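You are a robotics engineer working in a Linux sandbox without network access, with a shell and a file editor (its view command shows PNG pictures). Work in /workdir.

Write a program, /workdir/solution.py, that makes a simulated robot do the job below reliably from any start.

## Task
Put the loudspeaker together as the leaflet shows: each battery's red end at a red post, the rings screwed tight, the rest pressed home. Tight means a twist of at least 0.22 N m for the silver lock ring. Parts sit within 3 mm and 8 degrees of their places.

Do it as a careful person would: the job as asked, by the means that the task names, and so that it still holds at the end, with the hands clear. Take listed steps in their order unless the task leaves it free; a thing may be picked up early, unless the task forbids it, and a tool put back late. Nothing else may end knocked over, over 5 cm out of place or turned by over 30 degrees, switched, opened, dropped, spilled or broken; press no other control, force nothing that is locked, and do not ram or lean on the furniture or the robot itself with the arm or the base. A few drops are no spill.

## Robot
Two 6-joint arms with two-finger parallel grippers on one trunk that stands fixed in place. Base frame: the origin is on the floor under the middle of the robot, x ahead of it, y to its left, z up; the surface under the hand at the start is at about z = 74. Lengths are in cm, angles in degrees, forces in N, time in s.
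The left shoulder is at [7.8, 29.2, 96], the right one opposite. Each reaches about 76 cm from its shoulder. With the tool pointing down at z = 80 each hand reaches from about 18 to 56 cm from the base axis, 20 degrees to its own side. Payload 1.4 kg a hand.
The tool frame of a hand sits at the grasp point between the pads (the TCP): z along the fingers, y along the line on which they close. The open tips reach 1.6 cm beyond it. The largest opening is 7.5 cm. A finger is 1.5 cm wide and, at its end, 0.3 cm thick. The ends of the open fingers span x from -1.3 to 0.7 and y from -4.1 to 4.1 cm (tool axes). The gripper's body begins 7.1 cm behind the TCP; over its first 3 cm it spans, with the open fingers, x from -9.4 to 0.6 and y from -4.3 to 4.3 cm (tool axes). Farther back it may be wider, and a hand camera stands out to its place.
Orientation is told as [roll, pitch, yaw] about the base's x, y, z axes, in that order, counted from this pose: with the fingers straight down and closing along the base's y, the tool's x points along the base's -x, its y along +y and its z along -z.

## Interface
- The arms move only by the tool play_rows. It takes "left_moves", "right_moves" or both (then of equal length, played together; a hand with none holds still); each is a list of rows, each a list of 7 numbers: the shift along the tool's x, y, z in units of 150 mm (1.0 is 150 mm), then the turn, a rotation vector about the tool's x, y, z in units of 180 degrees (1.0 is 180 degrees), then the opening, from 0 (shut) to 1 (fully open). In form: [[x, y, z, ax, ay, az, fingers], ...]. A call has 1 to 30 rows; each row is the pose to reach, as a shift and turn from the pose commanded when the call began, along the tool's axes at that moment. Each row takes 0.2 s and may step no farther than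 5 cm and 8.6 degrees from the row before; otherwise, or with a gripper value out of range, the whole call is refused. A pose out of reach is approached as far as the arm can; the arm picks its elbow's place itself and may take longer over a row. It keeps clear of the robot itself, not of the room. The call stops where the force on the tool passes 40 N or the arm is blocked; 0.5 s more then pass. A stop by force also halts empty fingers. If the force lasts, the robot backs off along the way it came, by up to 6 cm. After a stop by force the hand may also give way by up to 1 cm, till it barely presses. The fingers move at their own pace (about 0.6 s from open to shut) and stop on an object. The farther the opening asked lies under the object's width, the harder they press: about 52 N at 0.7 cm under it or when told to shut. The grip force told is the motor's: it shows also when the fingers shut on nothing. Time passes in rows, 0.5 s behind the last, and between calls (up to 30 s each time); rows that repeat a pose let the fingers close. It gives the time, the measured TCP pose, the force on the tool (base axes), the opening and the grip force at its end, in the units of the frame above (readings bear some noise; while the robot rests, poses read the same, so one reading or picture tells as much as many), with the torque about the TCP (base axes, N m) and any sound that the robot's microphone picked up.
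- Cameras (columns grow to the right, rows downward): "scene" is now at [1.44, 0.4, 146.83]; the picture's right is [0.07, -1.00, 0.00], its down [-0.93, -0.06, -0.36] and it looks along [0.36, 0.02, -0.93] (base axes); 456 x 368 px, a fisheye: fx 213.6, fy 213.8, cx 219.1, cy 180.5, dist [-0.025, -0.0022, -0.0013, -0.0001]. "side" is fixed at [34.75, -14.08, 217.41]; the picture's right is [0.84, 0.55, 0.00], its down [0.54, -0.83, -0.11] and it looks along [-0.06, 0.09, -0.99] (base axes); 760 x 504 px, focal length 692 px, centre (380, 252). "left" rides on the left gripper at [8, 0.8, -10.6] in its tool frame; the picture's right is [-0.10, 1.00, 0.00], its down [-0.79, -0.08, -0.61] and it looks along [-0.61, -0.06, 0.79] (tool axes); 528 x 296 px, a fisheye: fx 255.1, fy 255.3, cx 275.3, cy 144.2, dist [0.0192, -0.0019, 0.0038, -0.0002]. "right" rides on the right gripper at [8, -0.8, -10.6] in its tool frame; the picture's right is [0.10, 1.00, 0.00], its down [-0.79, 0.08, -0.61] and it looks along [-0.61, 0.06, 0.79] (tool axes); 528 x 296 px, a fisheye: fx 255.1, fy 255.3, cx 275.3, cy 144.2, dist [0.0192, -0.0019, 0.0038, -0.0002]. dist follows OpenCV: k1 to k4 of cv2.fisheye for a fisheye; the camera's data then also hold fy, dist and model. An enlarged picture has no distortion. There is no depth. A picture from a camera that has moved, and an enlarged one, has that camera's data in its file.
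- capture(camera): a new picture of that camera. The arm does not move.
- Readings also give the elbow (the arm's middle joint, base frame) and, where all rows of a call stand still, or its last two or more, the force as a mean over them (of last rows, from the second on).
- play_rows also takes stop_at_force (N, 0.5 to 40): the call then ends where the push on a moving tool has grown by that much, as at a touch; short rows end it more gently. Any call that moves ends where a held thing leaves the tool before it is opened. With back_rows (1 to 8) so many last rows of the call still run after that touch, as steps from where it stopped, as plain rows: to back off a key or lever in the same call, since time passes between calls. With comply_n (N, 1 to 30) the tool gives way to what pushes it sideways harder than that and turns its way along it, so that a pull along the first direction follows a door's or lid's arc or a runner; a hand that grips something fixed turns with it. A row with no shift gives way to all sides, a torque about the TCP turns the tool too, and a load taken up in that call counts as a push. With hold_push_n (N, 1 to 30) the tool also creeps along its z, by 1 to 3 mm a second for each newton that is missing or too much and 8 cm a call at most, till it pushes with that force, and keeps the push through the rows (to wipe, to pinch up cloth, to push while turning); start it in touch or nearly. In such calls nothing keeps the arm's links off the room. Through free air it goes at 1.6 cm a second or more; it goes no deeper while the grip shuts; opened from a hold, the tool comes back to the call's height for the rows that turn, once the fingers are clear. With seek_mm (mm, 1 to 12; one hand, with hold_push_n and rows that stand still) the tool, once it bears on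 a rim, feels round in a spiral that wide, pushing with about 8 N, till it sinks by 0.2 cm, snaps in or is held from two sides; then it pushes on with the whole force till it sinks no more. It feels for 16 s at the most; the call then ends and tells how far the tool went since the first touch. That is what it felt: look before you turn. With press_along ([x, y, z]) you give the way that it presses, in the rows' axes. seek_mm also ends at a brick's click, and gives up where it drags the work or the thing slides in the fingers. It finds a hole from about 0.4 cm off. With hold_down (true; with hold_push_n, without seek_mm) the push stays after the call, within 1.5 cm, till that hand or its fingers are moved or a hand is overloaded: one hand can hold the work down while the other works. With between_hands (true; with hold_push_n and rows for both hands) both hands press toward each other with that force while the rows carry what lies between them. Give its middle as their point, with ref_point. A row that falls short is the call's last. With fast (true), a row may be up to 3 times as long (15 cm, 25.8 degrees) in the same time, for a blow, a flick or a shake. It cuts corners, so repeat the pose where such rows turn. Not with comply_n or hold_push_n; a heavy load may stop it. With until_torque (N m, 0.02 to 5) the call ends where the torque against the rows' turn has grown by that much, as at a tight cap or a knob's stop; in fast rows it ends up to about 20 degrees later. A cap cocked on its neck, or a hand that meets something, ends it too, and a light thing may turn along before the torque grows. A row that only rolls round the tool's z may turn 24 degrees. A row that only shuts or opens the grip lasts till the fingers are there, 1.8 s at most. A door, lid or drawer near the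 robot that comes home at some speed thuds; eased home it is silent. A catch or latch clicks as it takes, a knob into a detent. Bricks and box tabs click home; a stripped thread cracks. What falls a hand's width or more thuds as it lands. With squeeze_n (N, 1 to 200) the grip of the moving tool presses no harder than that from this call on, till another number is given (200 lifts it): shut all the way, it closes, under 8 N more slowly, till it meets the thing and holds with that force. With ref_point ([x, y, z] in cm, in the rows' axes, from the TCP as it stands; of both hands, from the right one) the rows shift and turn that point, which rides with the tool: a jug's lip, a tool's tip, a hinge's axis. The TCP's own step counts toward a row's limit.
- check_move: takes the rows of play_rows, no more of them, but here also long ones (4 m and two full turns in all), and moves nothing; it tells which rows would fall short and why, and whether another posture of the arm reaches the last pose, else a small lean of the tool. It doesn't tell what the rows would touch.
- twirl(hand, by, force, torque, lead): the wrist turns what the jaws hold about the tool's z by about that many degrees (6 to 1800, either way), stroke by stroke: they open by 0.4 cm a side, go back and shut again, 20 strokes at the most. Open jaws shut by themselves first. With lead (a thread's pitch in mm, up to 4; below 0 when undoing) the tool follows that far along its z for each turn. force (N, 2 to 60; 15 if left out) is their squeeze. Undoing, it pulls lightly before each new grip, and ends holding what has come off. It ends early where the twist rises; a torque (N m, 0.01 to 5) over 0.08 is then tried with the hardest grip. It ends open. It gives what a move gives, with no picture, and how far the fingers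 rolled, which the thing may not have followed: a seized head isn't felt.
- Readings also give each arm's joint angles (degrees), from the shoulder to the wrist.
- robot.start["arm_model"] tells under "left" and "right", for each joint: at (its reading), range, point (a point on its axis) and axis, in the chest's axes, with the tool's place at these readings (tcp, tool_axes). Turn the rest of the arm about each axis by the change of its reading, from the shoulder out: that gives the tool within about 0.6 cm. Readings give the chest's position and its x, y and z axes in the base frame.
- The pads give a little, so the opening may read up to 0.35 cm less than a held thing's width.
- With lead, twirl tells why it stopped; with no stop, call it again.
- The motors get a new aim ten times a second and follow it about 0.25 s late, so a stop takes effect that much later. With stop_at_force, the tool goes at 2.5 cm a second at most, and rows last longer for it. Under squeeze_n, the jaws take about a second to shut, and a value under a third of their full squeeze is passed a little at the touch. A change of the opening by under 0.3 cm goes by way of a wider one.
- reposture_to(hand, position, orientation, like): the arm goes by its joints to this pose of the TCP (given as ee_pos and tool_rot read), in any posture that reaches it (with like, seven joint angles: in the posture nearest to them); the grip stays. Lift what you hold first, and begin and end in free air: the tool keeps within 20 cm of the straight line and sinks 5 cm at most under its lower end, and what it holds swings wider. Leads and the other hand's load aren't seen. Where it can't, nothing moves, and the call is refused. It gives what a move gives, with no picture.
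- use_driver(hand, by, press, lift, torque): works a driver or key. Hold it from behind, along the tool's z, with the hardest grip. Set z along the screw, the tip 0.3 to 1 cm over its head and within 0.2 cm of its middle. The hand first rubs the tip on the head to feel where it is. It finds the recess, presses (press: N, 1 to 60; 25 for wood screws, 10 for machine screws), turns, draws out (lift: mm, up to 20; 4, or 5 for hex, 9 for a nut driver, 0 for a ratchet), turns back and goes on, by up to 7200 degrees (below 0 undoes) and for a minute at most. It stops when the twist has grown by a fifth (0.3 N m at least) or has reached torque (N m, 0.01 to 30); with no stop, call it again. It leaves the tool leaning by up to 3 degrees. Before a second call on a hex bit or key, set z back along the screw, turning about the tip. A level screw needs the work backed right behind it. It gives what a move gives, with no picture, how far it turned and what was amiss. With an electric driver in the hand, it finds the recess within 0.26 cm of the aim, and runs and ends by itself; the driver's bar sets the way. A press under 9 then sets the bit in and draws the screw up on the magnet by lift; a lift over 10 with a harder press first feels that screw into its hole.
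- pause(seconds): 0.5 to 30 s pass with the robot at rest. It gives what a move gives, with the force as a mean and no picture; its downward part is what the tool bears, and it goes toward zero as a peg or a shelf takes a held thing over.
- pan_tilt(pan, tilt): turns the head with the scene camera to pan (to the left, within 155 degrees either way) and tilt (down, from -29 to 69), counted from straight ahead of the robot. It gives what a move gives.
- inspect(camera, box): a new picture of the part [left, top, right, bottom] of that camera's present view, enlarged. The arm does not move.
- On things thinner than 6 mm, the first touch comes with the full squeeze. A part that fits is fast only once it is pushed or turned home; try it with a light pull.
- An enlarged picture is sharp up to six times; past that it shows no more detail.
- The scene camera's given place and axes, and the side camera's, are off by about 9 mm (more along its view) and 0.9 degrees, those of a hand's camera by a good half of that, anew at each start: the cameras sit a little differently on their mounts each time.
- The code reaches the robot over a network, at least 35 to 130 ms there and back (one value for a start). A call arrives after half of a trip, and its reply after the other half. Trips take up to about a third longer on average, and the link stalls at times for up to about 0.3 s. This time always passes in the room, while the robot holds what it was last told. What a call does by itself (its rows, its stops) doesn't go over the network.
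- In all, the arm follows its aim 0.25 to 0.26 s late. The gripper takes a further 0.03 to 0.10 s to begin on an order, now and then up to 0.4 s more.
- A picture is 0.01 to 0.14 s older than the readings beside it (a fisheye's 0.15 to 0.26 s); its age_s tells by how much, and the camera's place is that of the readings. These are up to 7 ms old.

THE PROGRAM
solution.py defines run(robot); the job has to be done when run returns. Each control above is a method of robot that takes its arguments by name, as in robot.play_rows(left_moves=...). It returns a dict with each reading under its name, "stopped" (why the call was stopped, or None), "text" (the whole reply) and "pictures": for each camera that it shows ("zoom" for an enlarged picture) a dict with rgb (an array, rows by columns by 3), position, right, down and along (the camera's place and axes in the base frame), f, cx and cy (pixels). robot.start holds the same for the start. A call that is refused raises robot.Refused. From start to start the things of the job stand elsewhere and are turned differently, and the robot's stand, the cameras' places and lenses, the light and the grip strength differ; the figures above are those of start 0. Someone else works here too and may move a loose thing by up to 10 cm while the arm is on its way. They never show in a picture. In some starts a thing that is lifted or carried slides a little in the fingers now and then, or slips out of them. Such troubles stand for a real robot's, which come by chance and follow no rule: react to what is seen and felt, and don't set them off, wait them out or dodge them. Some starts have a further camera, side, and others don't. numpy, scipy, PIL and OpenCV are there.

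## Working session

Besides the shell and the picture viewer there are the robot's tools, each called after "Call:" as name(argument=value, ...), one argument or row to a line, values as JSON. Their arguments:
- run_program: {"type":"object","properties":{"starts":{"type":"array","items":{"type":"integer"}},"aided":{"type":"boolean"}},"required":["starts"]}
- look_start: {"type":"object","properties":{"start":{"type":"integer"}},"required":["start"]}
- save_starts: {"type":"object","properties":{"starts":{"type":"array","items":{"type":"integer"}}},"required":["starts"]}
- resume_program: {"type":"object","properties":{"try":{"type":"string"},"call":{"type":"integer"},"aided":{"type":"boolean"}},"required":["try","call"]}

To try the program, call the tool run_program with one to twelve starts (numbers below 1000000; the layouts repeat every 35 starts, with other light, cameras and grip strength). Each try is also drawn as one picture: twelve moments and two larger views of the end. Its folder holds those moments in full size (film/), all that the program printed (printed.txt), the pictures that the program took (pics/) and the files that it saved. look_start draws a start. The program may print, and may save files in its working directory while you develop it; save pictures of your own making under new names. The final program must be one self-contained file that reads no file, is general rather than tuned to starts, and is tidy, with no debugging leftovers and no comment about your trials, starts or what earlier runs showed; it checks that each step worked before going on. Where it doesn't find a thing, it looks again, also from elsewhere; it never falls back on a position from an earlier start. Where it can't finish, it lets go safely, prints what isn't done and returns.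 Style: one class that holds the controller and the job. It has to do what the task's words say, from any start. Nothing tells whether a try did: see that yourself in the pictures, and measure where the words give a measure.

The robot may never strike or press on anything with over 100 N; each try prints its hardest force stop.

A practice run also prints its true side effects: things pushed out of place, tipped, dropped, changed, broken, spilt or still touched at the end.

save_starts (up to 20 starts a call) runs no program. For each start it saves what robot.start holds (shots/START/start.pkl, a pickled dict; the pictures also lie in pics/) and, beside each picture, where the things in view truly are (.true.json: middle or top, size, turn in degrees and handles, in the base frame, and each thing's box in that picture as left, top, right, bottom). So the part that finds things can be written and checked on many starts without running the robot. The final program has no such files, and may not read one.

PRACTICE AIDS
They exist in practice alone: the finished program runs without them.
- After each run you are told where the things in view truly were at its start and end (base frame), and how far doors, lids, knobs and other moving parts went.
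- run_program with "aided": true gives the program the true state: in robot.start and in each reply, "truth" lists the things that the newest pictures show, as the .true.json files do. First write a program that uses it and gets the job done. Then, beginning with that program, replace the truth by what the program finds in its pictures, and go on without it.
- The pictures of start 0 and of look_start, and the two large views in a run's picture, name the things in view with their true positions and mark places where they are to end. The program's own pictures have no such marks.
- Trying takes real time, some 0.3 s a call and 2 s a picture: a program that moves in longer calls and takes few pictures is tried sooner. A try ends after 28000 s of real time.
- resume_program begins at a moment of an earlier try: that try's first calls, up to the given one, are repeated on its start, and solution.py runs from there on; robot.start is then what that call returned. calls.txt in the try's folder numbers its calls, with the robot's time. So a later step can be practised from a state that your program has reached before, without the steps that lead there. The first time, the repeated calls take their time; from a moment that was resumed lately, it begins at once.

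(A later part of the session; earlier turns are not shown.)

```bash
cd /workdir && cat src/50_controller.py
```

```text
# ---------------------------------------------------------------- the controller and the job

ROW_UNITS = np.repeat([15, np.pi], 3)


class Setback(Exception):
    """A step did not work out; the job looks again and tries anew."""


def read_pose(reply, hand):
    pose = shift(reply[hand + '_ee_pos'])
    pose[:3, :3] = Rotation.from_euler('xyz', reply[hand + '_tool_rot'], degrees=True).as_matrix()
    return pose @ TOOL_DOWN


def new_arm(hand, start):
    pose, lens = read_pose(start, hand), start['pictures'][hand]
    return Record(name=hand, lens=lens, mount=inverse(pose) @ view_of(lens).pose, command=pose, unchecked=np.inf,
                  joints=read_joints(start, hand), told=start[hand + '_joint angles'], way=np.ones(6, int), extra_lead=np.zeros((2, 6)),
                  errors=np.zeros(len(ERROR_SPREAD)), doubt=np.diag(ERROR_SPREAD ** 2),
                  opening=7.5, width=7.5, held=None, parked=False, gains=np.ones(3, np.float32))


def lead_of(arm, joints, way):
    """How far the command has to be ahead of joints that move in these directions."""
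    return way * friction(joints) + arm.extra_lead[(way + 1) // 2, range(6)]


def learn_lead(arm, goal, moved):
    """Corrects the leads of the joints that moved by what they fell short of a goal."""
    arm.extra_lead[(arm.way + 1) // 2, range(6)] += moved * LEARNING * (goal - arm.joints).clip(-0.6, 0.6)
    arm.extra_lead = arm.extra_lead.clip(-1, 1)


def idle_aim(arm):
    """The command under which no joint strains against its friction."""
    return arm.joints + arm.extra_lead.mean(0)


def new_thing(kind, pose, spread=None):
    """A thing on the bench: loose with the covariance of its pose, or else seated.  `grip` is its pose in a hand."""
    return Record(kind=kind, pose=pose, spread=spread, seated=spread is None, grip=None, width=0.0, snapped=False,
                  twists=[])


class Assembler:
    def __init__(self, robot):
        self.robot = robot
        self.arms = [new_arm(hand, robot.start) for hand in SIDES]
        self.ground = np.full(MAP_SIZE, MAT, np.float32)
        self.maps = relief(self.ground, [])
        self.head = self.case = None
        self.things, self.steps, self.doubted = [], [], []
        self.sounds, self.clock = '', 0.0
        self.chance = np.random.default_rng(0)

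    # ------------------------------------------------------------ moving

    def note(self, reply):
        """Takes the readings of a reply into the state of both arms."""
        for arm in self.arms:
            joints = read_joints(reply, arm.name)
            travel, arm.joints = np.abs(joints - arm.joints).sum(), joints
            keep = np.ones(len(ERROR_SPREAD))
            keep[REMAINDER] = np.exp(-(travel / 50) ** 2 - 0.02 * min(travel, 1))
            arm.errors *= keep
            arm.doubt = arm.doubt * np.outer(keep, keep) + np.diag((1 - keep ** 2) * ERROR_SPREAD ** 2)
            arm.width, arm.told = reply[arm.name + '_width'], reply[arm.name + '_joint angles']
            if reply['stopped']:
                arm.command, arm.unchecked = read_pose(reply, arm.name), np.inf
        self.sounds, self.clock = self.sounds + str(reply.get('heard') or ''), reply['t']
        return reply

    def send(self, arm, commands, openings=None, **options):
        """Plays commanded poses, dividing long steps.  Tells whether they all ran."""
        steps, last = [], arm.command
        for pose, opening in zip(commands, openings or [arm.opening] * len(commands)):
            distance, degrees = apart(last, pose)
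            count = int(max(distance / 4.8, degrees / 8.2)) + 1
            steps += [(between(last, pose, (k + 1) / count), opening) for k in range(count)]
            last = pose
        while steps:
            rows = []
            while steps and len(rows) < 30:
                row = untwist(inverse(arm.command) @ steps[0][0]) / ROW_UNITS
                if rows and (length(row[3:]) > 0.9 or length(row[3:] - rows[-1][3:6]) > 8.5 / 180):
                    break
                last, arm.opening = steps.pop(0)
                rows.append([*row.tolist(), min(max(float(arm.opening) / 7.5, 0.0), 1.0)])
            arm.command, arm.unchecked = last, arm.unchecked + 1
            reply = self.note(self.robot.play_rows(**{arm.name + '_moves': rows}, **options))
            if reply['stopped'] or 'out of reach' in reply['text']:
                arm.command, arm.unchecked = read_pose(reply, arm.name), np.inf
                return False
        return True

    def aim(self, arm, aims, openings=None, **options):
        """Commands joint angles, one set a row."""
        if not self.send(arm, forward(arm.name, np.array(aims)), openings, **options):
            raise Setback('the arm was stopped')

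    def drive(self, arm, path, rest=2, free=True):
        """Takes the joints through readings, leading each by its friction, which it learns in free air."""
        aim, at, run = idle_aim(arm), arm.joints, np.zeros(6)
        aims = []
        for goal in path:
            moving = np.abs(goal - at) > 0.03
            way = np.where(moving, np.sign(goal - at), arm.way).astype(int)
            run = run * (way == arm.way) + moving * np.abs(goal - at)
            arm.way, at = way, np.where(moving, goal, at)
            aim = np.where(moving, at + lead_of(arm, at, way), aim)
            aims.append(aim)
        arm.parked = False
        self.aim(arm, aims + aims[-1:] * rest)
        if free:
            learn_lead(arm, at, run > 0.8 * RUN_UP)

    def follow(self, arm, path, rest=2, free=True):
        """Takes the true tool through poses."""
        self.drive(arm, [read_joints_for(arm, pose) for pose in path], rest, free)

    def line(self, arm, goal, speed):
        """Poses from the tool's present one straight to `goal`, at so many cm a second."""
        start = true_tool(arm)
        distance, degrees = apart(start, goal)
        count = int(max(distance, degrees / 4) / (0.2 * speed)) + 1
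        return [between(start, goal, (k + 1) / count) for k in range(count)]

    def stroke(self, arm, step):
        """Turns some joints by small angles.  They back off first, since a joint at rest sticks."""
        moving, goal = step != 0, arm.joints + step
        effects = joint_effects(arm, true_tool(arm)[:3, 3])
        arm.way = np.where(moving & (np.abs(effects[2]) > 0.03), -np.sign(effects[2]), arm.way).astype(int)
        aim = np.where(moving, goal + lead_of(arm, goal, arm.way), idle_aim(arm))
        back = aim - moving * arm.way * (1.3 * (2 * friction(goal) + RUN_UP) + (step * arm.way).clip(0) / 2)
        self.aim(arm, [back, aim, aim])
        learn_lead(arm, goal, moving)

    def settle(self, arm, goal, across, upward, degrees=1.5, point=(0, 0, 1.5), tries=6):
        """Brings a point of the tool to rest at its place in `goal`, within the given tolerances.

        Sideways the aim is the arc on which the shoulder alone would lower the point.
        """
        if apart(true_tool(arm), goal)[0] > 0.9 or apart(true_tool(arm), goal)[1] > 3.5:
            self.follow(arm, self.line(arm, goal, 3.0))
        for attempt in range(tries + 1):
            tool = true_tool(arm)
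            effects = joint_effects(arm, apply(tool, point))
            scale = np.diag(1 / np.r_[across, across, upward, np.radians(np.broadcast_to(degrees, 3))])
            scale[:2, 2] = -effects[:2, 1] / effects[2, 1] / across
            miss, effects = scale @ motion_between(point, tool, goal), scale @ effects
            worst = max(length(miss[:2]), abs(miss[2]), length(miss[3:]))
            if worst < 1 + attempt / 10 or attempt == tries:
                return attempt
            self.stroke(arm, fewest_joints(effects, miss))

    def lower(self, arm, depth):
        """Lets the tool down by the shoulder alone, so that the other joints keep their aim."""
        step = -np.eye(6)[1] * depth / joint_effects(arm, true_tool(arm)[:3, 3])[2, 1]
        self.drive(arm, [arm.joints + step * share for share in (0.4, 0.7, 1)], rest=1, free=False)

    def bear(self, arm, goal, point, force, depth=0.0, sways=((0, 0, 0),) * 3):
        """Pushes a point of the tool down its line in `goal`: by `depth`, and by winding up the soft joints.

        Each sway is a row with a sideways force and a torque about the vertical added.
        Gives the height of the point over its place in `goal`.
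        """
        height = (apply(true_tool(arm), point) - apply(goal, point))[2]
        pose = shift(0, 0, height - depth) @ goal
        step, effects = read_joints_for(arm, pose) - arm.joints, joint_effects(arm, apply(pose, point))
        back, forth = (lead_of(arm, arm.joints, np.full(6, way)) for way in (-1, 1))
        aims = []
        for x, y, torque in sways:
            push = step + np.degrees(np.array([x / 100, y / 100, -force / 100, 0, 0, torque]) @ effects) / STIFFNESS
            aims.append(idle_aim(arm) + push + (forth - back) / 2 * np.tanh(2 * push / friction(arm.joints)))
        self.aim(arm, [(solve_joints(arm.name, arm.command) + aims[0]) / 2] + aims[1:])
        return (apply(true_tool(arm), point) - apply(goal, point))[2] + GIVE * force

    def ease(self, arm):
        """Takes all push off the tool where it stands."""
        command = forward(arm.name, idle_aim(arm))
        self.send(arm, [between(arm.command, command, share) for share in (0.35, 0.7, 1, 1)])

    def raised(self, arm, pose, lift):
        """A pose so much higher, drawn in toward the shoulder as far as the arm needs for that."""
        inward = unit((pose[:3, 3] - [6, 30 * SIDES[arm.name], 0]) * [-1, -1, 0])
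        for pull in np.arange(0, 15, 0.5):
            higher = shift(lift * Z + pull * inward) @ pose
            if true_joints_for(arm, higher)[2] - max(arm.errors[2], 0) > JOINT_LOW[2] + 4:
                break
        return higher

    def travel(self, arm, goal):
        """Takes the hand, and what it holds, over everything in the way to a pose."""
        self.renew_command(arm)
        start, end = true_joints(arm), true_joints_for(arm, goal)
        shares = np.linspace(0, 1, int(np.abs(end - start).max() / 4.5) + 2)
        poses = shift(arm.errors[BASE]) @ forward(arm.name, start + np.outer(shares, end - start))
        points = np.vstack(gripper_points(0.0, round(arm.width, 0)))
        if arm.held:
            points = np.vstack([points, apply(arm.held.grip, shape_of(arm.held.kind).specks)])
        needed = poses[:, 2, 3] - gaps(self.maps[-1], poses, points)
        needed = ndimage.maximum_filter1d(needed, 3)
        needed = np.minimum(np.maximum.accumulate(needed), np.maximum.accumulate(needed[::-1])[::-1])
        path = [self.raised(arm, pose, max(0, height - pose[2, 3])) for pose, height in zip(poses, needed)]
        rise = self.line(arm, path[0], 10) + path[:1] if needed[0] > poses[0, 2, 3] + 0.3 else []
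        count = int(apart(path[-1], goal)[0] / 1.5) + 1
        sink = [between(path[-1], goal, k / count) for k in range(count + 1)]
        arm.extra_lead *= np.exp(-np.abs(end - start).sum() / 150)
        self.follow(arm, rise + path[1:] + sink)

    def renew_command(self, arm):
        """Sets the commanded pose outright after a stop or many calls, since rows only add to it."""
        if arm.unchecked > 12:
            angles = Rotation.from_matrix((arm.command @ TOOL_DOWN)[:3, :3]).as_euler('xyz', degrees=True)
            try:
                reply = self.robot.reposture_to(hand=arm.name, position=arm.command[:3, 3].tolist(),
                                                orientation=angles.tolist(), like=list(arm.told))
            except self.robot.Refused:
                return
            arm.unchecked = 0
            self.note(reply)

    def set_jaws(self, arm, *openings, **options):
        for _ in range(3):
            if self.send(arm, [arm.command] * (len(openings) + 1), [*openings, openings[-1]], **options):
                return

    def snap_heard(self):
        return self.sounds.rfind('snap') > self.sounds.rfind('pop')

    def park(self, arm):
        if not arm.parked:
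            side = SIDES[arm.name]
            self.travel(arm, shift(23, 42 * side, 97) @ tool_attitude(30 * side, 0))
            arm.parked = True

    def engage(self, arm):
        """Clears the table of the other arm."""
        for other in self.arms:
            if other is not arm:
                self.park(other)

    def withdraw(self, arm, distance):
        """Takes the hand straight away from what it touched."""
        tool = true_tool(arm)
        goal = self.raised(arm, shift(distance * way_out(tool)) @ tool, 0)
        self.follow(arm, self.line(arm, goal, 4.0), rest=1)

    def remap(self, without=None):
        """Makes the height maps anew.  Round a thing that is left out, the ground counts as no lower than its foot."""
        ground = self.ground.copy()
        if without and without.grip is None and not without.seated:
            row, column = map(int, cells_of(middle_of(without)))
            near = ground[max(row - 40, 0):row + 40, max(column - 40, 0):column + 40]
            np.maximum(near, min(apply(without.pose, shape_of(without.kind).points)[:, 2].min(), MAT), near)
        self.maps = relief(ground, [t for t in self.things if t is not without and t.grip is None])

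    # ------------------------------------------------------------ looking with the hands

    def hand_view(self, arm, point, radius):
        """An enlarged picture round a point, in the tool's frame and with the gripper masked."""
        local = apply(inverse(true_tool(arm) @ arm.mount), point)
        box = zoom_box(arm.lens, local, np.arctan(radius / length(local)), 88)
        view = seen_from(view_of(self.robot.inspect(camera=arm.name, box=box)['pictures']['zoom']), arm.mount)
        view.image *= arm.gains
        mask_convex(view, gripper_pieces(arm.width), 3)
        return view

    def calibrate_mount(self, arm, opening):
        """Finds where the camera sits on the hand from the outline of the fingers."""
        self.set_jaws(arm, opening)
        view = self.hand_view(arm, true_tool(arm)[:3, 3], 4.8)
        view.usable[:] = 1
        edges = finger_edges(arm.width)
        guesses = [shift(unit(arm.mount[:3, 3]) * d) for d in np.arange(-2, 2.1, 0.5)]
        fits = [fit_pose(view, lambda eye: edges, guess, covariance(0.6, 0.5), 0.2, prior=np.eye(4))
                for guess in search_pose(view, lambda eye: edges, guesses, (0, 0, 0), 4, 1.5, 0.05)[:3]]
        fit = max(fits, key=lambda fit: fit.merit)
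        if fit.support > 0.75:
            arm.mount = inverse(fit.pose) @ arm.mount
        return fit.support > 0.75

    def hand_spread(self, arm, point):
        effects = error_effects(arm, point)
        return effects @ arm.doubt @ effects.T + covariance(0.03, 0.1)

    def absorb(self, arm, fit, expected, pivot, spread):
        """Shares what a fit differs from the expected pose between the arm's errors and the thing's pose."""
        point = apply(expected, pivot)
        effects, total = error_effects(arm, point), self.hand_spread(arm, point) + spread
        relative = inverse(true_tool(arm)) @ fit.pose
        gain = arm.doubt @ effects.T
        arm.errors = arm.errors - gain @ np.linalg.solve(total, motion_between(pivot, expected, fit.pose))
        arm.doubt = arm.doubt - gain @ fit.information @ np.linalg.inv(np.eye(6) + total @ fit.information) @ gain.T
        if not spread.any():
            arm.errors[REMAINDER] += motion_between((0, 0, 0), true_tool(arm), expected @ inverse(relative))
        return true_tool(arm) @ relative

    def fix_on_kit(self, arm, view, point):
        """Corrects the hand's pose by where the picture shows the case and what is seated in it."""
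        view = seen_from(view, view.pose)
        if arm.held:
            mask_convex(view, [apply(arm.held.grip, shape_of(arm.held.kind).specks)], 4)
        view.pose = true_tool(arm) @ arm.mount
        eye, into = view.pose[:3, 3], inverse(self.case.pose)
        bodies, screens = ([(shape_of(t.kind), into @ t.pose) for t in self.things
                            if t.grip is None and t.seated == seated] for seated in (True, False))
        edges_at, pivot = edge_source(bodies, screens), apply(into, point)
        spread = self.hand_spread(arm, point)
        doubt = np.sqrt(np.trace(spread[:3, :3]))
        fit = fit_pose(view, edges_at, self.case.pose, spread, min(0.1 + doubt, 0.4), pivot)
        if fit.support < 0.78 or doubt > 0.5:
            guesses = [shift(point + unit(eye - point) * d) @ turn(eye - point, a) @ shift(-point) @ self.case.pose
                       for a in np.array([0, -1, 1, -2, 2]) * min(2 * doubt, 3) for d in np.array([0, -1, 1]) * min(doubt, 1.2)]
            starts = search_pose(view, edges_at, guesses, pivot, 13, min(1 + 2 * doubt, 5), 0.15)[:3]
            fit = max(fit, best_fit(view, edges_at, [fit.pose, *starts], spread, 0.3, pivot, self.case.pose),
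                      key=lambda fit: fit.merit)
        if fit.support < 0.58:
            return False
        self.absorb(arm, fit, self.case.pose, pivot, np.zeros((6, 6)))
        return True

    def locate_hand(self, arm, view, point):
        if not self.fix_on_kit(arm, view, point):
            raise Setback('the case is not recognised')

    def calibrate(self, arm):
        """Learns an arm's errors from a few looks at the case."""
        if not any(self.calibrate_mount(arm, opening) for opening in (4.0, 2.5, 5.5)):
            print(f'The {arm.name} fingers are not recognised; trusting the place given for the camera.')
        middle, side = self.case.pose[:3, 3], SIDES[arm.name]
        for ahead, aside, yaw, tilt in (-6, 3, 10, 35), (-9, 12, -30, 15), (-7, 8, -70, 30):
            self.travel(arm, self.raised(arm, shift(middle + [ahead, aside * side, 12]) @ tool_attitude(yaw * side, tilt), 0))
            view = self.hand_view(arm, middle, 13)
            if self.fix_on_kit(arm, view, middle):
                arm.gains = arm.gains * balance(seen_from(view, true_tool(arm) @ arm.mount), self.case.pose) ** 0.7
        self.park(arm)

    def fit_in_hand(self, arm, view, search):
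        thing, shape = arm.held, shape_of(arm.held.kind)
        edges_at, pivot = edge_source([(shape, np.eye(4))], backdrop=AIR), apply(inverse(thing.grip), Z)
        spread = covariance((0.15, 0.08, 0.15), (2, 4, 3))
        fit = fit_pose(view, edges_at, thing.grip, spread, 0.15, pivot)
        if search and fit.support < 0.75:
            guesses = [thing.grip] + [shift(Z) @ turn(axis, degrees) @ shift(-Z) @ thing.grip
                                      for axis, steps in ((Y, (8, 16, 26, 38)), (Z, (8, 16, 26)), (X, (10, 20)))
                                      for step in steps for degrees in (-step, step)]
            starts = search_pose(view, edges_at, guesses, pivot, min(shape.radius, 7), 1.0, 0.06)[:3]
            fit = best_fit(view, edges_at, [fit.pose, *starts], spread * 4, 0.15, pivot, thing.grip, 0.75)
        return fit

    def fix_in_hand(self, arm):
        """Measures how the held part sits in the fingers."""
        thing, shape = arm.held, shape_of(arm.held.kind)
        if arm.width < thing.width - 0.6:
            raise Setback(f'the {thing.kind} is not in the hand')
        view = self.hand_view(arm, apply(true_tool(arm) @ thing.grip, shape.middle), shape.radius + 0.6)
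        fit = self.fit_in_hand(arm, view, True)
        if fit.support < 0.42:
            raise Setback(f'the {thing.kind} does not sit in the fingers as it should')
        thing.grip = fit.pose

    def fix_on_thing(self, arm, thing, anew=False):
        """Measures where a loose part lies before the hand; `anew` also tries the other ways it might lie."""
        kind, shape, point = thing.kind, shape_of(thing.kind), middle_of(thing)
        total = self.hand_spread(arm, point) + thing.spread
        doubt = min(np.sqrt(np.trace(total[:3, :3])), 1.2)
        view = self.hand_view(arm, point, shape.radius + 1 + 2 * doubt)
        view.pose = true_tool(arm) @ arm.mount
        others, sight = [t for t in self.things if t.seated], unit(point - view.pose[:3, 3])

        def refined(starts, prior, spread):
            fit = best_fit(view, part_edges(kind, starts[0], others), starts, spread, 0.2, shape.middle, prior, 0.75)
            fit.merit -= oddness(kind, fit.pose)
            return judged(view, kind, fit)

        starts = [thing.pose]
        if anew or doubt > 0.3:
            poses = [shift(sight * doubt * step) @ thing.pose for step in (0, -0.6, 0.6, -1.3, 1.3)]
            starts += likely_poses(view, kind, poses, 1 + 2 * doubt, others, 1)
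        fit = refined(starts, thing.pose, total)
        if anew and fit.merit < 0.85:
            centre = apply(fit.pose, shape.middle) if fit.merit > 0.4 else point
            poses = [shift(centre) @ pose for pose in resting_poses(kind)] + leanings(kind, fit.pose, min(18, 60 / shape.radius))
            for pose in likely_poses(view, kind, poses, 1 + 2 * doubt, others, 3):
                prior = shift(point - apply(pose, shape.middle)) @ pose
                other = refined([pose], prior, total + covariance(0.3, 8))
                if other.merit > fit.merit + 0.03:
                    fit, thing.pose, thing.spread = other, prior, covariance(0.5, 10)
        if anew and len(PARTS[kind].rests) > 2:
            prior = turned_over(kind, thing.pose)
            other = refined([turned_over(kind, fit.pose)], prior, total + covariance(0.1, 3))
            if evidence(other) > evidence(fit):
                fit, thing.pose = other, prior
        if fit.merit < 0.42:
            self.doubted.append((kind, point))
            raise Setback(f'the {kind} is not where it was')
        thing.pose = self.absorb(arm, fit, thing.pose, shape.middle, thing.spread)
        thing.spread = np.linalg.inv(np.linalg.inv(thing.spread) + fit.information) + covariance(0.05, 0.5)
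```

```bash
cd /workdir && cat src/70_job.py src/55_survey.py
```

```text
    # ------------------------------------------------------------ the job

    def prepare(self):
        """Clears the view, finds the case and the parts, and calibrates the arms."""
        for arm in self.arms:
            self.park(arm)
        self.find_case()
        case, views = self.case.pose, self.bench_views()
        self.ground = ground_map(case, leaflet_foot(views, case))
        self.steps = [(kind, case @ seat) for kind, spec in PARTS.items() for seat in spec.seats]
        self.steps = [(kind, self.battery_seat(views[1], seat) if kind == 'battery' else seat) for kind, seat in self.steps]
        self.search_bench(views)
        self.remap()
        for arm in self.arms:
            self.calibrate(arm)

    def fetch_early(self):
        """Lays those parts nearer that the growing assembly would shut off."""
        for attempt in range(6):
            behind = [thing for thing in self.things if not thing.seated and apply(inverse(self.case.pose), middle_of(thing))[0] > 2]
            plans = [self.fetch_plan(thing, 0.3 * attempt) for thing in behind if self.shut_off_later(thing)]
            plan = min(plans, key=lambda plan: plan.cost, default=None)
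            if not plan or not np.isfinite(plan.cost):
                return
            try:
                if self.pick(plan):
                    self.lay_down(plan.arm)
            except Setback as setback:
                print(f'Setback: {setback}.')
                self.clear_hands()
                self.survey(plan.thing.kind)

    def done(self, kind, seat):
        return any(thing.seated and thing.kind == kind and deviation(kind, thing.pose, seat)[0] < 1 for thing in self.things)

    def lying_in(self, kind, seat):
        """The part, if any, that is in a seat but not yet made fast."""
        return next((thing for thing in self.loose(kind) if nearly_seated(kind, thing.pose, seat)), None)

    def bring(self, kind, seat, whim):
        """Takes a loose part, by stopovers if need be, to its seat and lets it go there."""
        for _ in range(6):
            plan = self.pick(self.choose(kind, seat, whim))
            if plan and plan.final:
                seat = self.insert(plan.arm, seat, plan.place)
                self.release(plan.arm)
                return plan.thing, plan.arm
            if plan and plan.place is None:
                self.lay_down(plan.arm)
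            elif plan:
                self.put_down(plan.arm, plan.place)
        raise Setback(f'the {kind} cannot be brought to its place')

    def secure(self, thing, seat, arm=None):
        """Presses or screws home a part that lies in its seat, and checks that it sits right."""
        kind, spec = thing.kind, PARTS[thing.kind]
        if kind != 'battery':
            seat = min(seat @ spec.spins, key=lambda spun: apart(spun, thing.pose)[1])
        if not arm:
            points = apply(seat, shape_of(kind).points)
            above = np.r_[points[:, :2].mean(0), points[:, 2].max() + 1.5]
            arm = self.hover(thing, seat, press(apply(inverse(seat), above), 4.0)).arm
        aside, high, tilt = self.measure_seated(arm, thing, seat)
        if not thing.snapped and (aside > 0.6 or tilt > 20 or high > max(spec.entry, 0.5)):
            raise Setback(f'the {kind} is not in its place')
        if kind == 'ring' and not thing.snapped:
            aside, high, tilt = self.measure_seated(self.screw_tight(thing, seat), thing, seat)
        for count, spot in enumerate(list(spec.presses) * 2):
            if not thing.snapped and (count < len(spec.presses) or high > 0.12):
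                aside, high, tilt = self.measure_seated(self.press_home(thing, seat, spot), thing, seat)
        if not thing.snapped and (aside > 0.28 or tilt > 6 or high > 0.25):
            raise Setback(f'the {kind} does not sit right')
        thing.pose, thing.seated = seat, True
        self.remap()

    def let_go(self, arm):
        """Frees a hand after a setback.  A part that is in its seat stays there; another is laid down."""
        thing = arm.held
        self.ease(arm)
        if thing and arm.width < max(thing.width - 0.9, 0.15):
            self.forget(thing)
            arm.held = thing = None
        if thing:
            pose = true_tool(arm) @ thing.grip
            offs = [deviation(kind, pose, seat) for kind, seat in self.steps if kind == thing.kind]
            if any(aside < 0.4 and high < PARTS[thing.kind].snug for aside, high, _ in offs):
                return self.release(arm)
        elif not arm.parked:
            self.set_jaws(arm, min(arm.width + 0.5, 7.5))
        if not arm.parked:
            self.withdraw(arm, 3.0)
        if thing:
            self.lay_down(arm)

    def clear_hands(self):
        """Empties and parks both arms, trying again if that is itself interrupted."""
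        for arm in sorted(self.arms, key=lambda arm: arm.parked) * 3:
            try:
                if arm.held or not arm.parked:
                    self.let_go(arm)
                    self.park(arm)
            except Setback as setback:
                print(f'While clearing the {arm.name} hand: {setback}.')

    def fit_part(self, kind, seat):
        """One step of the leaflet.  After each setback it looks anew and tries again."""
        tries_in_seat = 0
        for attempt in range(14):
            if self.clock > PATIENCE:
                break
            try:
                if attempt or not self.loose(kind):
                    self.clear_hands()
                    if not self.lying_in(kind, seat):
                        self.survey(kind)
                thing, arm = self.lying_in(kind, seat), None
                tries_in_seat += bool(thing)
                if not thing or (tries_in_seat % 4 == 0 and kind != 'ring'):
                    thing, arm = self.bring(kind, seat, 0.7 * min(attempt, 3))
                return self.secure(thing, seat, arm)
            except Setback as setback:
                print(f'Setback: {setback}.')
        raise Setback(f'giving up on the {kind}')

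    def inspect_speaker(self):
        """Checks with the head camera that all outer parts still sit in place.  Tells whether they do."""
        self.clear_hands()
        view, sound = self.head_view(self.case.pose[:3, 3], 14), True
        for thing in [thing for thing in self.things if thing.kind not in ('case', 'battery', 'board', 'woofer')]:
            edges_at = part_edges(thing.kind, thing.pose, [other for other in self.things if other is not thing])
            fit = fit_pose(view, edges_at, thing.pose, covariance(0.15, 2), 0.2, shape_of(thing.kind).middle)
            if fit.support < 0.35 and thing.kind not in ('baffle', 'ring'):
                self.forget(thing)
                sound = False
        return sound

    def assemble(self):
        try:
            self.prepare()
            self.fetch_early()
            for _ in range(3):
                for kind, seat in self.steps:
                    if not self.done(kind, seat):
                        self.fit_part(kind, seat)
                if self.inspect_speaker():
                    break
        except Setback as setback:
            print(f'Stopping: {setback}.')
        self.clear_hands()
        undone = [kind for kind, seat in self.steps if not self.done(kind, seat)] if self.steps else list(PARTS)
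        print(f'Not done: {", ".join(undone)}.' if undone else 'The loudspeaker is assembled.')


def run(robot):
    Assembler(robot).assemble()

    # ------------------------------------------------------------ looking with the head

    def head_view(self, point, radius):
        """An enlarged picture round a point, with the robot's own platform masked."""
        head = self.head
        local = apply(inverse(head.correction @ view_of(head.lens).pose), point)
        box = zoom_box(head.lens, local, radius / length(local), 76)
        view = view_of(self.robot.inspect(camera='scene', box=box)['pictures']['zoom'])
        view.image *= head.gains
        view.pose = head.correction @ view.pose
        mask_convex(view, [PLATFORM], 6)
        return view

    def find_case(self):
        """Finds the case, and corrects the head camera so that the case stands level on the mat."""
        self.note(self.robot.pan_tilt(pan=0, tilt=60))
        lens = self.robot.capture(camera='scene')['pictures']['scene']
        self.head = head = Record(lens=lens, correction=np.eye(4), gains=np.ones(3, np.float32))
        image, seen = plan_view([self.head_view((50, 0, MAT), 36)])
        dark = seen & (image.max(2) < 0.55 * np.median(image.max(2)[seen]))
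        edges_at = edge_source([(shape_of('case'), np.eye(4))])
        for point in peaks(cv2.blur(dark.astype(np.float32), (int(22 / STEP), int(6 / STEP))), 3, 3):
            view, middle = self.head_view(point, 16), shift(point[0], point[1], MAT)
            guesses = [middle @ shift(0, 0, rise) @ turn(Z, yaw) for rise in (0, -2, 2) for yaw in range(-12, 13, 2)]
            spread = covariance((3, 3, 1.5), (0.9, 0.9, 6))
            fit = max((fit_pose(view, edges_at, guess, spread, 0.35, prior=middle) for guess in
                       search_pose(view, edges_at, guesses, (0, 0, 0), 13, 4, 0.15)[:4]), key=lambda fit: fit.merit)
            if fit.support > 0.65:
                pose = shift(*fit.pose[:2, 3], MAT) @ turn(Z, heading(fit.pose[:3, 0]))
                head.correction, head.gains = pose @ inverse(fit.pose), balance(view, fit.pose)
                self.case = new_thing('case', pose)
                self.things = [self.case]
                return
        raise Setback('the case is not found')

    def bench_views(self):
        return [self.head_view(apply(self.case.pose, (-6, y, 0)), 21) for y in (-30, 0, 30)]

    def missing(self, kind):
        return len(PARTS[kind].seats) - sum(thing.kind == kind for thing in self.things)

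    def search(self, views, kind, on_case=False):
        """Fits of the parts of a kind that some views show on the bench or on the case."""
        shape, heights = shape_of(kind), self.resting_heights()
        views = [seen_from(view, view.pose) for view in views]
        screens = [thing for thing in self.things if on_case and thing.seated and thing.kind != kind]
        for view in views:
            mask_convex(view, [apply(thing.pose, shape_of(thing.kind).specks) for thing in self.things
                               if not any(thing is screen for screen in screens)], 2)
        if on_case:
            places = apply(self.case.pose, [(0, y, 3.5) for y in np.arange(-10.5, 11, 3.5)])
        else:
            ahead, aside, _ = np.moveaxis(apply(inverse(self.case.pose), PLAN_GRID), -1, 0)
            allowed = (self.ground[cells_of(PLAN_GRID)] < MAT + 4) & (ahead > TABLE_EDGE) & (np.abs(aside) < 48)
            places = likely_places(views, kind, allowed)
        fits = []
        for rank, place in enumerate(places):
            view = max(views, key=lambda view: inset(view, place))
            if inset(view, place) > 0 and sum(fit.merit > 0.78 for fit in fits) < self.missing(kind):
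                fit = recognise(view, kind, place, 2.8 if on_case else 1.0 + 0.4 * shape.radius, heights, screens)
                fit.middle = apply(fit.pose, shape.middle)
                doubts = sum(name == kind and length(point - fit.middle) < 2 for name, point in self.doubted)
                fit.merit -= min(0.17 * doubts, 0.35) + (0.08 if on_case else 0.015 * max(0, rank - 1))
                fit.level = unevenness(kind, fit.pose, widened(heights, 1.0)) < 0.3
                twins = [other for other in fits if length(other.middle - fit.middle) < 2]
                fits = [other for other in fits if length(other.middle - fit.middle) >= 2]
                fits.append(max([fit, *twins], key=lambda fit: fit.merit))
        return fits

    def adopt(self, kind, fits, doubt=0.0):
        """Adds the best of some fits to the known things."""
        for fit in sorted(fits, key=lambda fit: -fit.merit)[:self.missing(kind)]:
            if fit.merit > 0.5:
                tilt = 1.5 if fit.level else 8
                self.things.append(new_thing(kind, fit.pose, covariance(doubt + 0.1 + 0.05 * tilt, (tilt, tilt, 4))))

    def search_bench(self, views, kinds=CLEAREST_FIRST, wanted=None):
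        """Finds the missing parts on the bench; a wanted kind that is not plainly there also on the case."""
        for kind in kinds:
            if self.missing(kind):
                fits = self.search(views, kind)
                if kind == wanted and sum(fit.merit > 0.72 for fit in fits) < self.missing(kind):
                    fits += self.search([self.head_view(self.case.pose[:3, 3], 15)], kind, on_case=True)
                self.adopt(kind, fits)

    def still_there(self, views, thing):
        view = max(views, key=lambda view: inset(view, middle_of(thing)))
        edges_at = part_edges(thing.kind, thing.pose, [self.case])
        fit = fit_pose(view, edges_at, thing.pose, covariance(0.15, 2), 0.2, shape_of(thing.kind).middle)
        return judged(view, thing.kind, fit).merit > 0.6

    def survey(self, wanted):
        """Looks anew at where the loose parts lie, and ever harder for a wanted kind."""
        views = self.bench_views()
        self.things = [thing for thing in self.things
                       if thing.seated or (thing.kind != wanted and self.still_there(views, thing))]
        self.search_bench(views, wanted=wanted)
        if not self.loose(wanted):
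            self.things = [thing for thing in self.things if thing.seated]
            self.search_bench(views, (wanted, *CLEAREST_FIRST))
        self.remap()
        if not self.loose(wanted):
            self.search_with_hands(wanted)
        if not self.loose(wanted):
            self.doubted = []

    def search_with_hands(self, kind):
        """Looks for a part from the arms' side, where the head may not see it."""
        for arm in self.arms:
            self.engage(arm)
            side = SIDES[arm.name]
            for ahead, aside in (-18, 30), (-18, 8), (0, 4), (2, 24):
                point = apply(self.case.pose, (ahead, aside * side, 0))
                bearing, tilt = heading(point - [6, 30 * side, 0]), np.interp(point[0], (25, 60), (25, 40))
                goal = shift(max(point[0] - 3, 30), point[1], MAT + 15) @ tool_attitude(bearing / 2, tilt)
                self.travel(arm, self.raised(arm, goal, 0))
                view = self.hand_view(arm, point, 20)
                view.pose = true_tool(arm) @ arm.mount
                self.adopt(kind, self.search([view], kind, on_case=ahead == 0), 0.5)
                if self.loose(kind):
                    self.remap()
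                    return

    def forget(self, thing):
        self.things = [other for other in self.things if other is not thing]

    def loose(self, kind):
        return [thing for thing in self.things if thing.kind == kind and not thing.seated]

    def battery_seat(self, view, seat):
        """A battery's seat, turned so that its red end points to the bay's red post."""
        middle = apply(seat, shape_of('battery').middle)
        red = colour_maps(view.image, False)[RED]
        post = box_corners((-0.4, 0.4), (-0.15, 0.15), (0.0, 0.5))
        ahead, behind = (sample(red, project(view, middle + way * 3.4 * seat[:3, 2] + filled(post, 0.1))[None]).mean()
                         for way in (1, -1))
        return seat if ahead >= behind else shift(middle) @ turn(Z, 180) @ shift(-middle) @ seat

    def resting_heights(self):
        """The heights of the bench and the assembly, without their narrow ridges."""
        heights = self.ground.copy()
        for thing in self.things:
            if thing.seated:
                points = apply(thing.pose, shape_of(thing.kind).skin)
                np.maximum.at(heights, cells_of(points), points[:, 2])
        return -widened(-heights, 0.25)
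```

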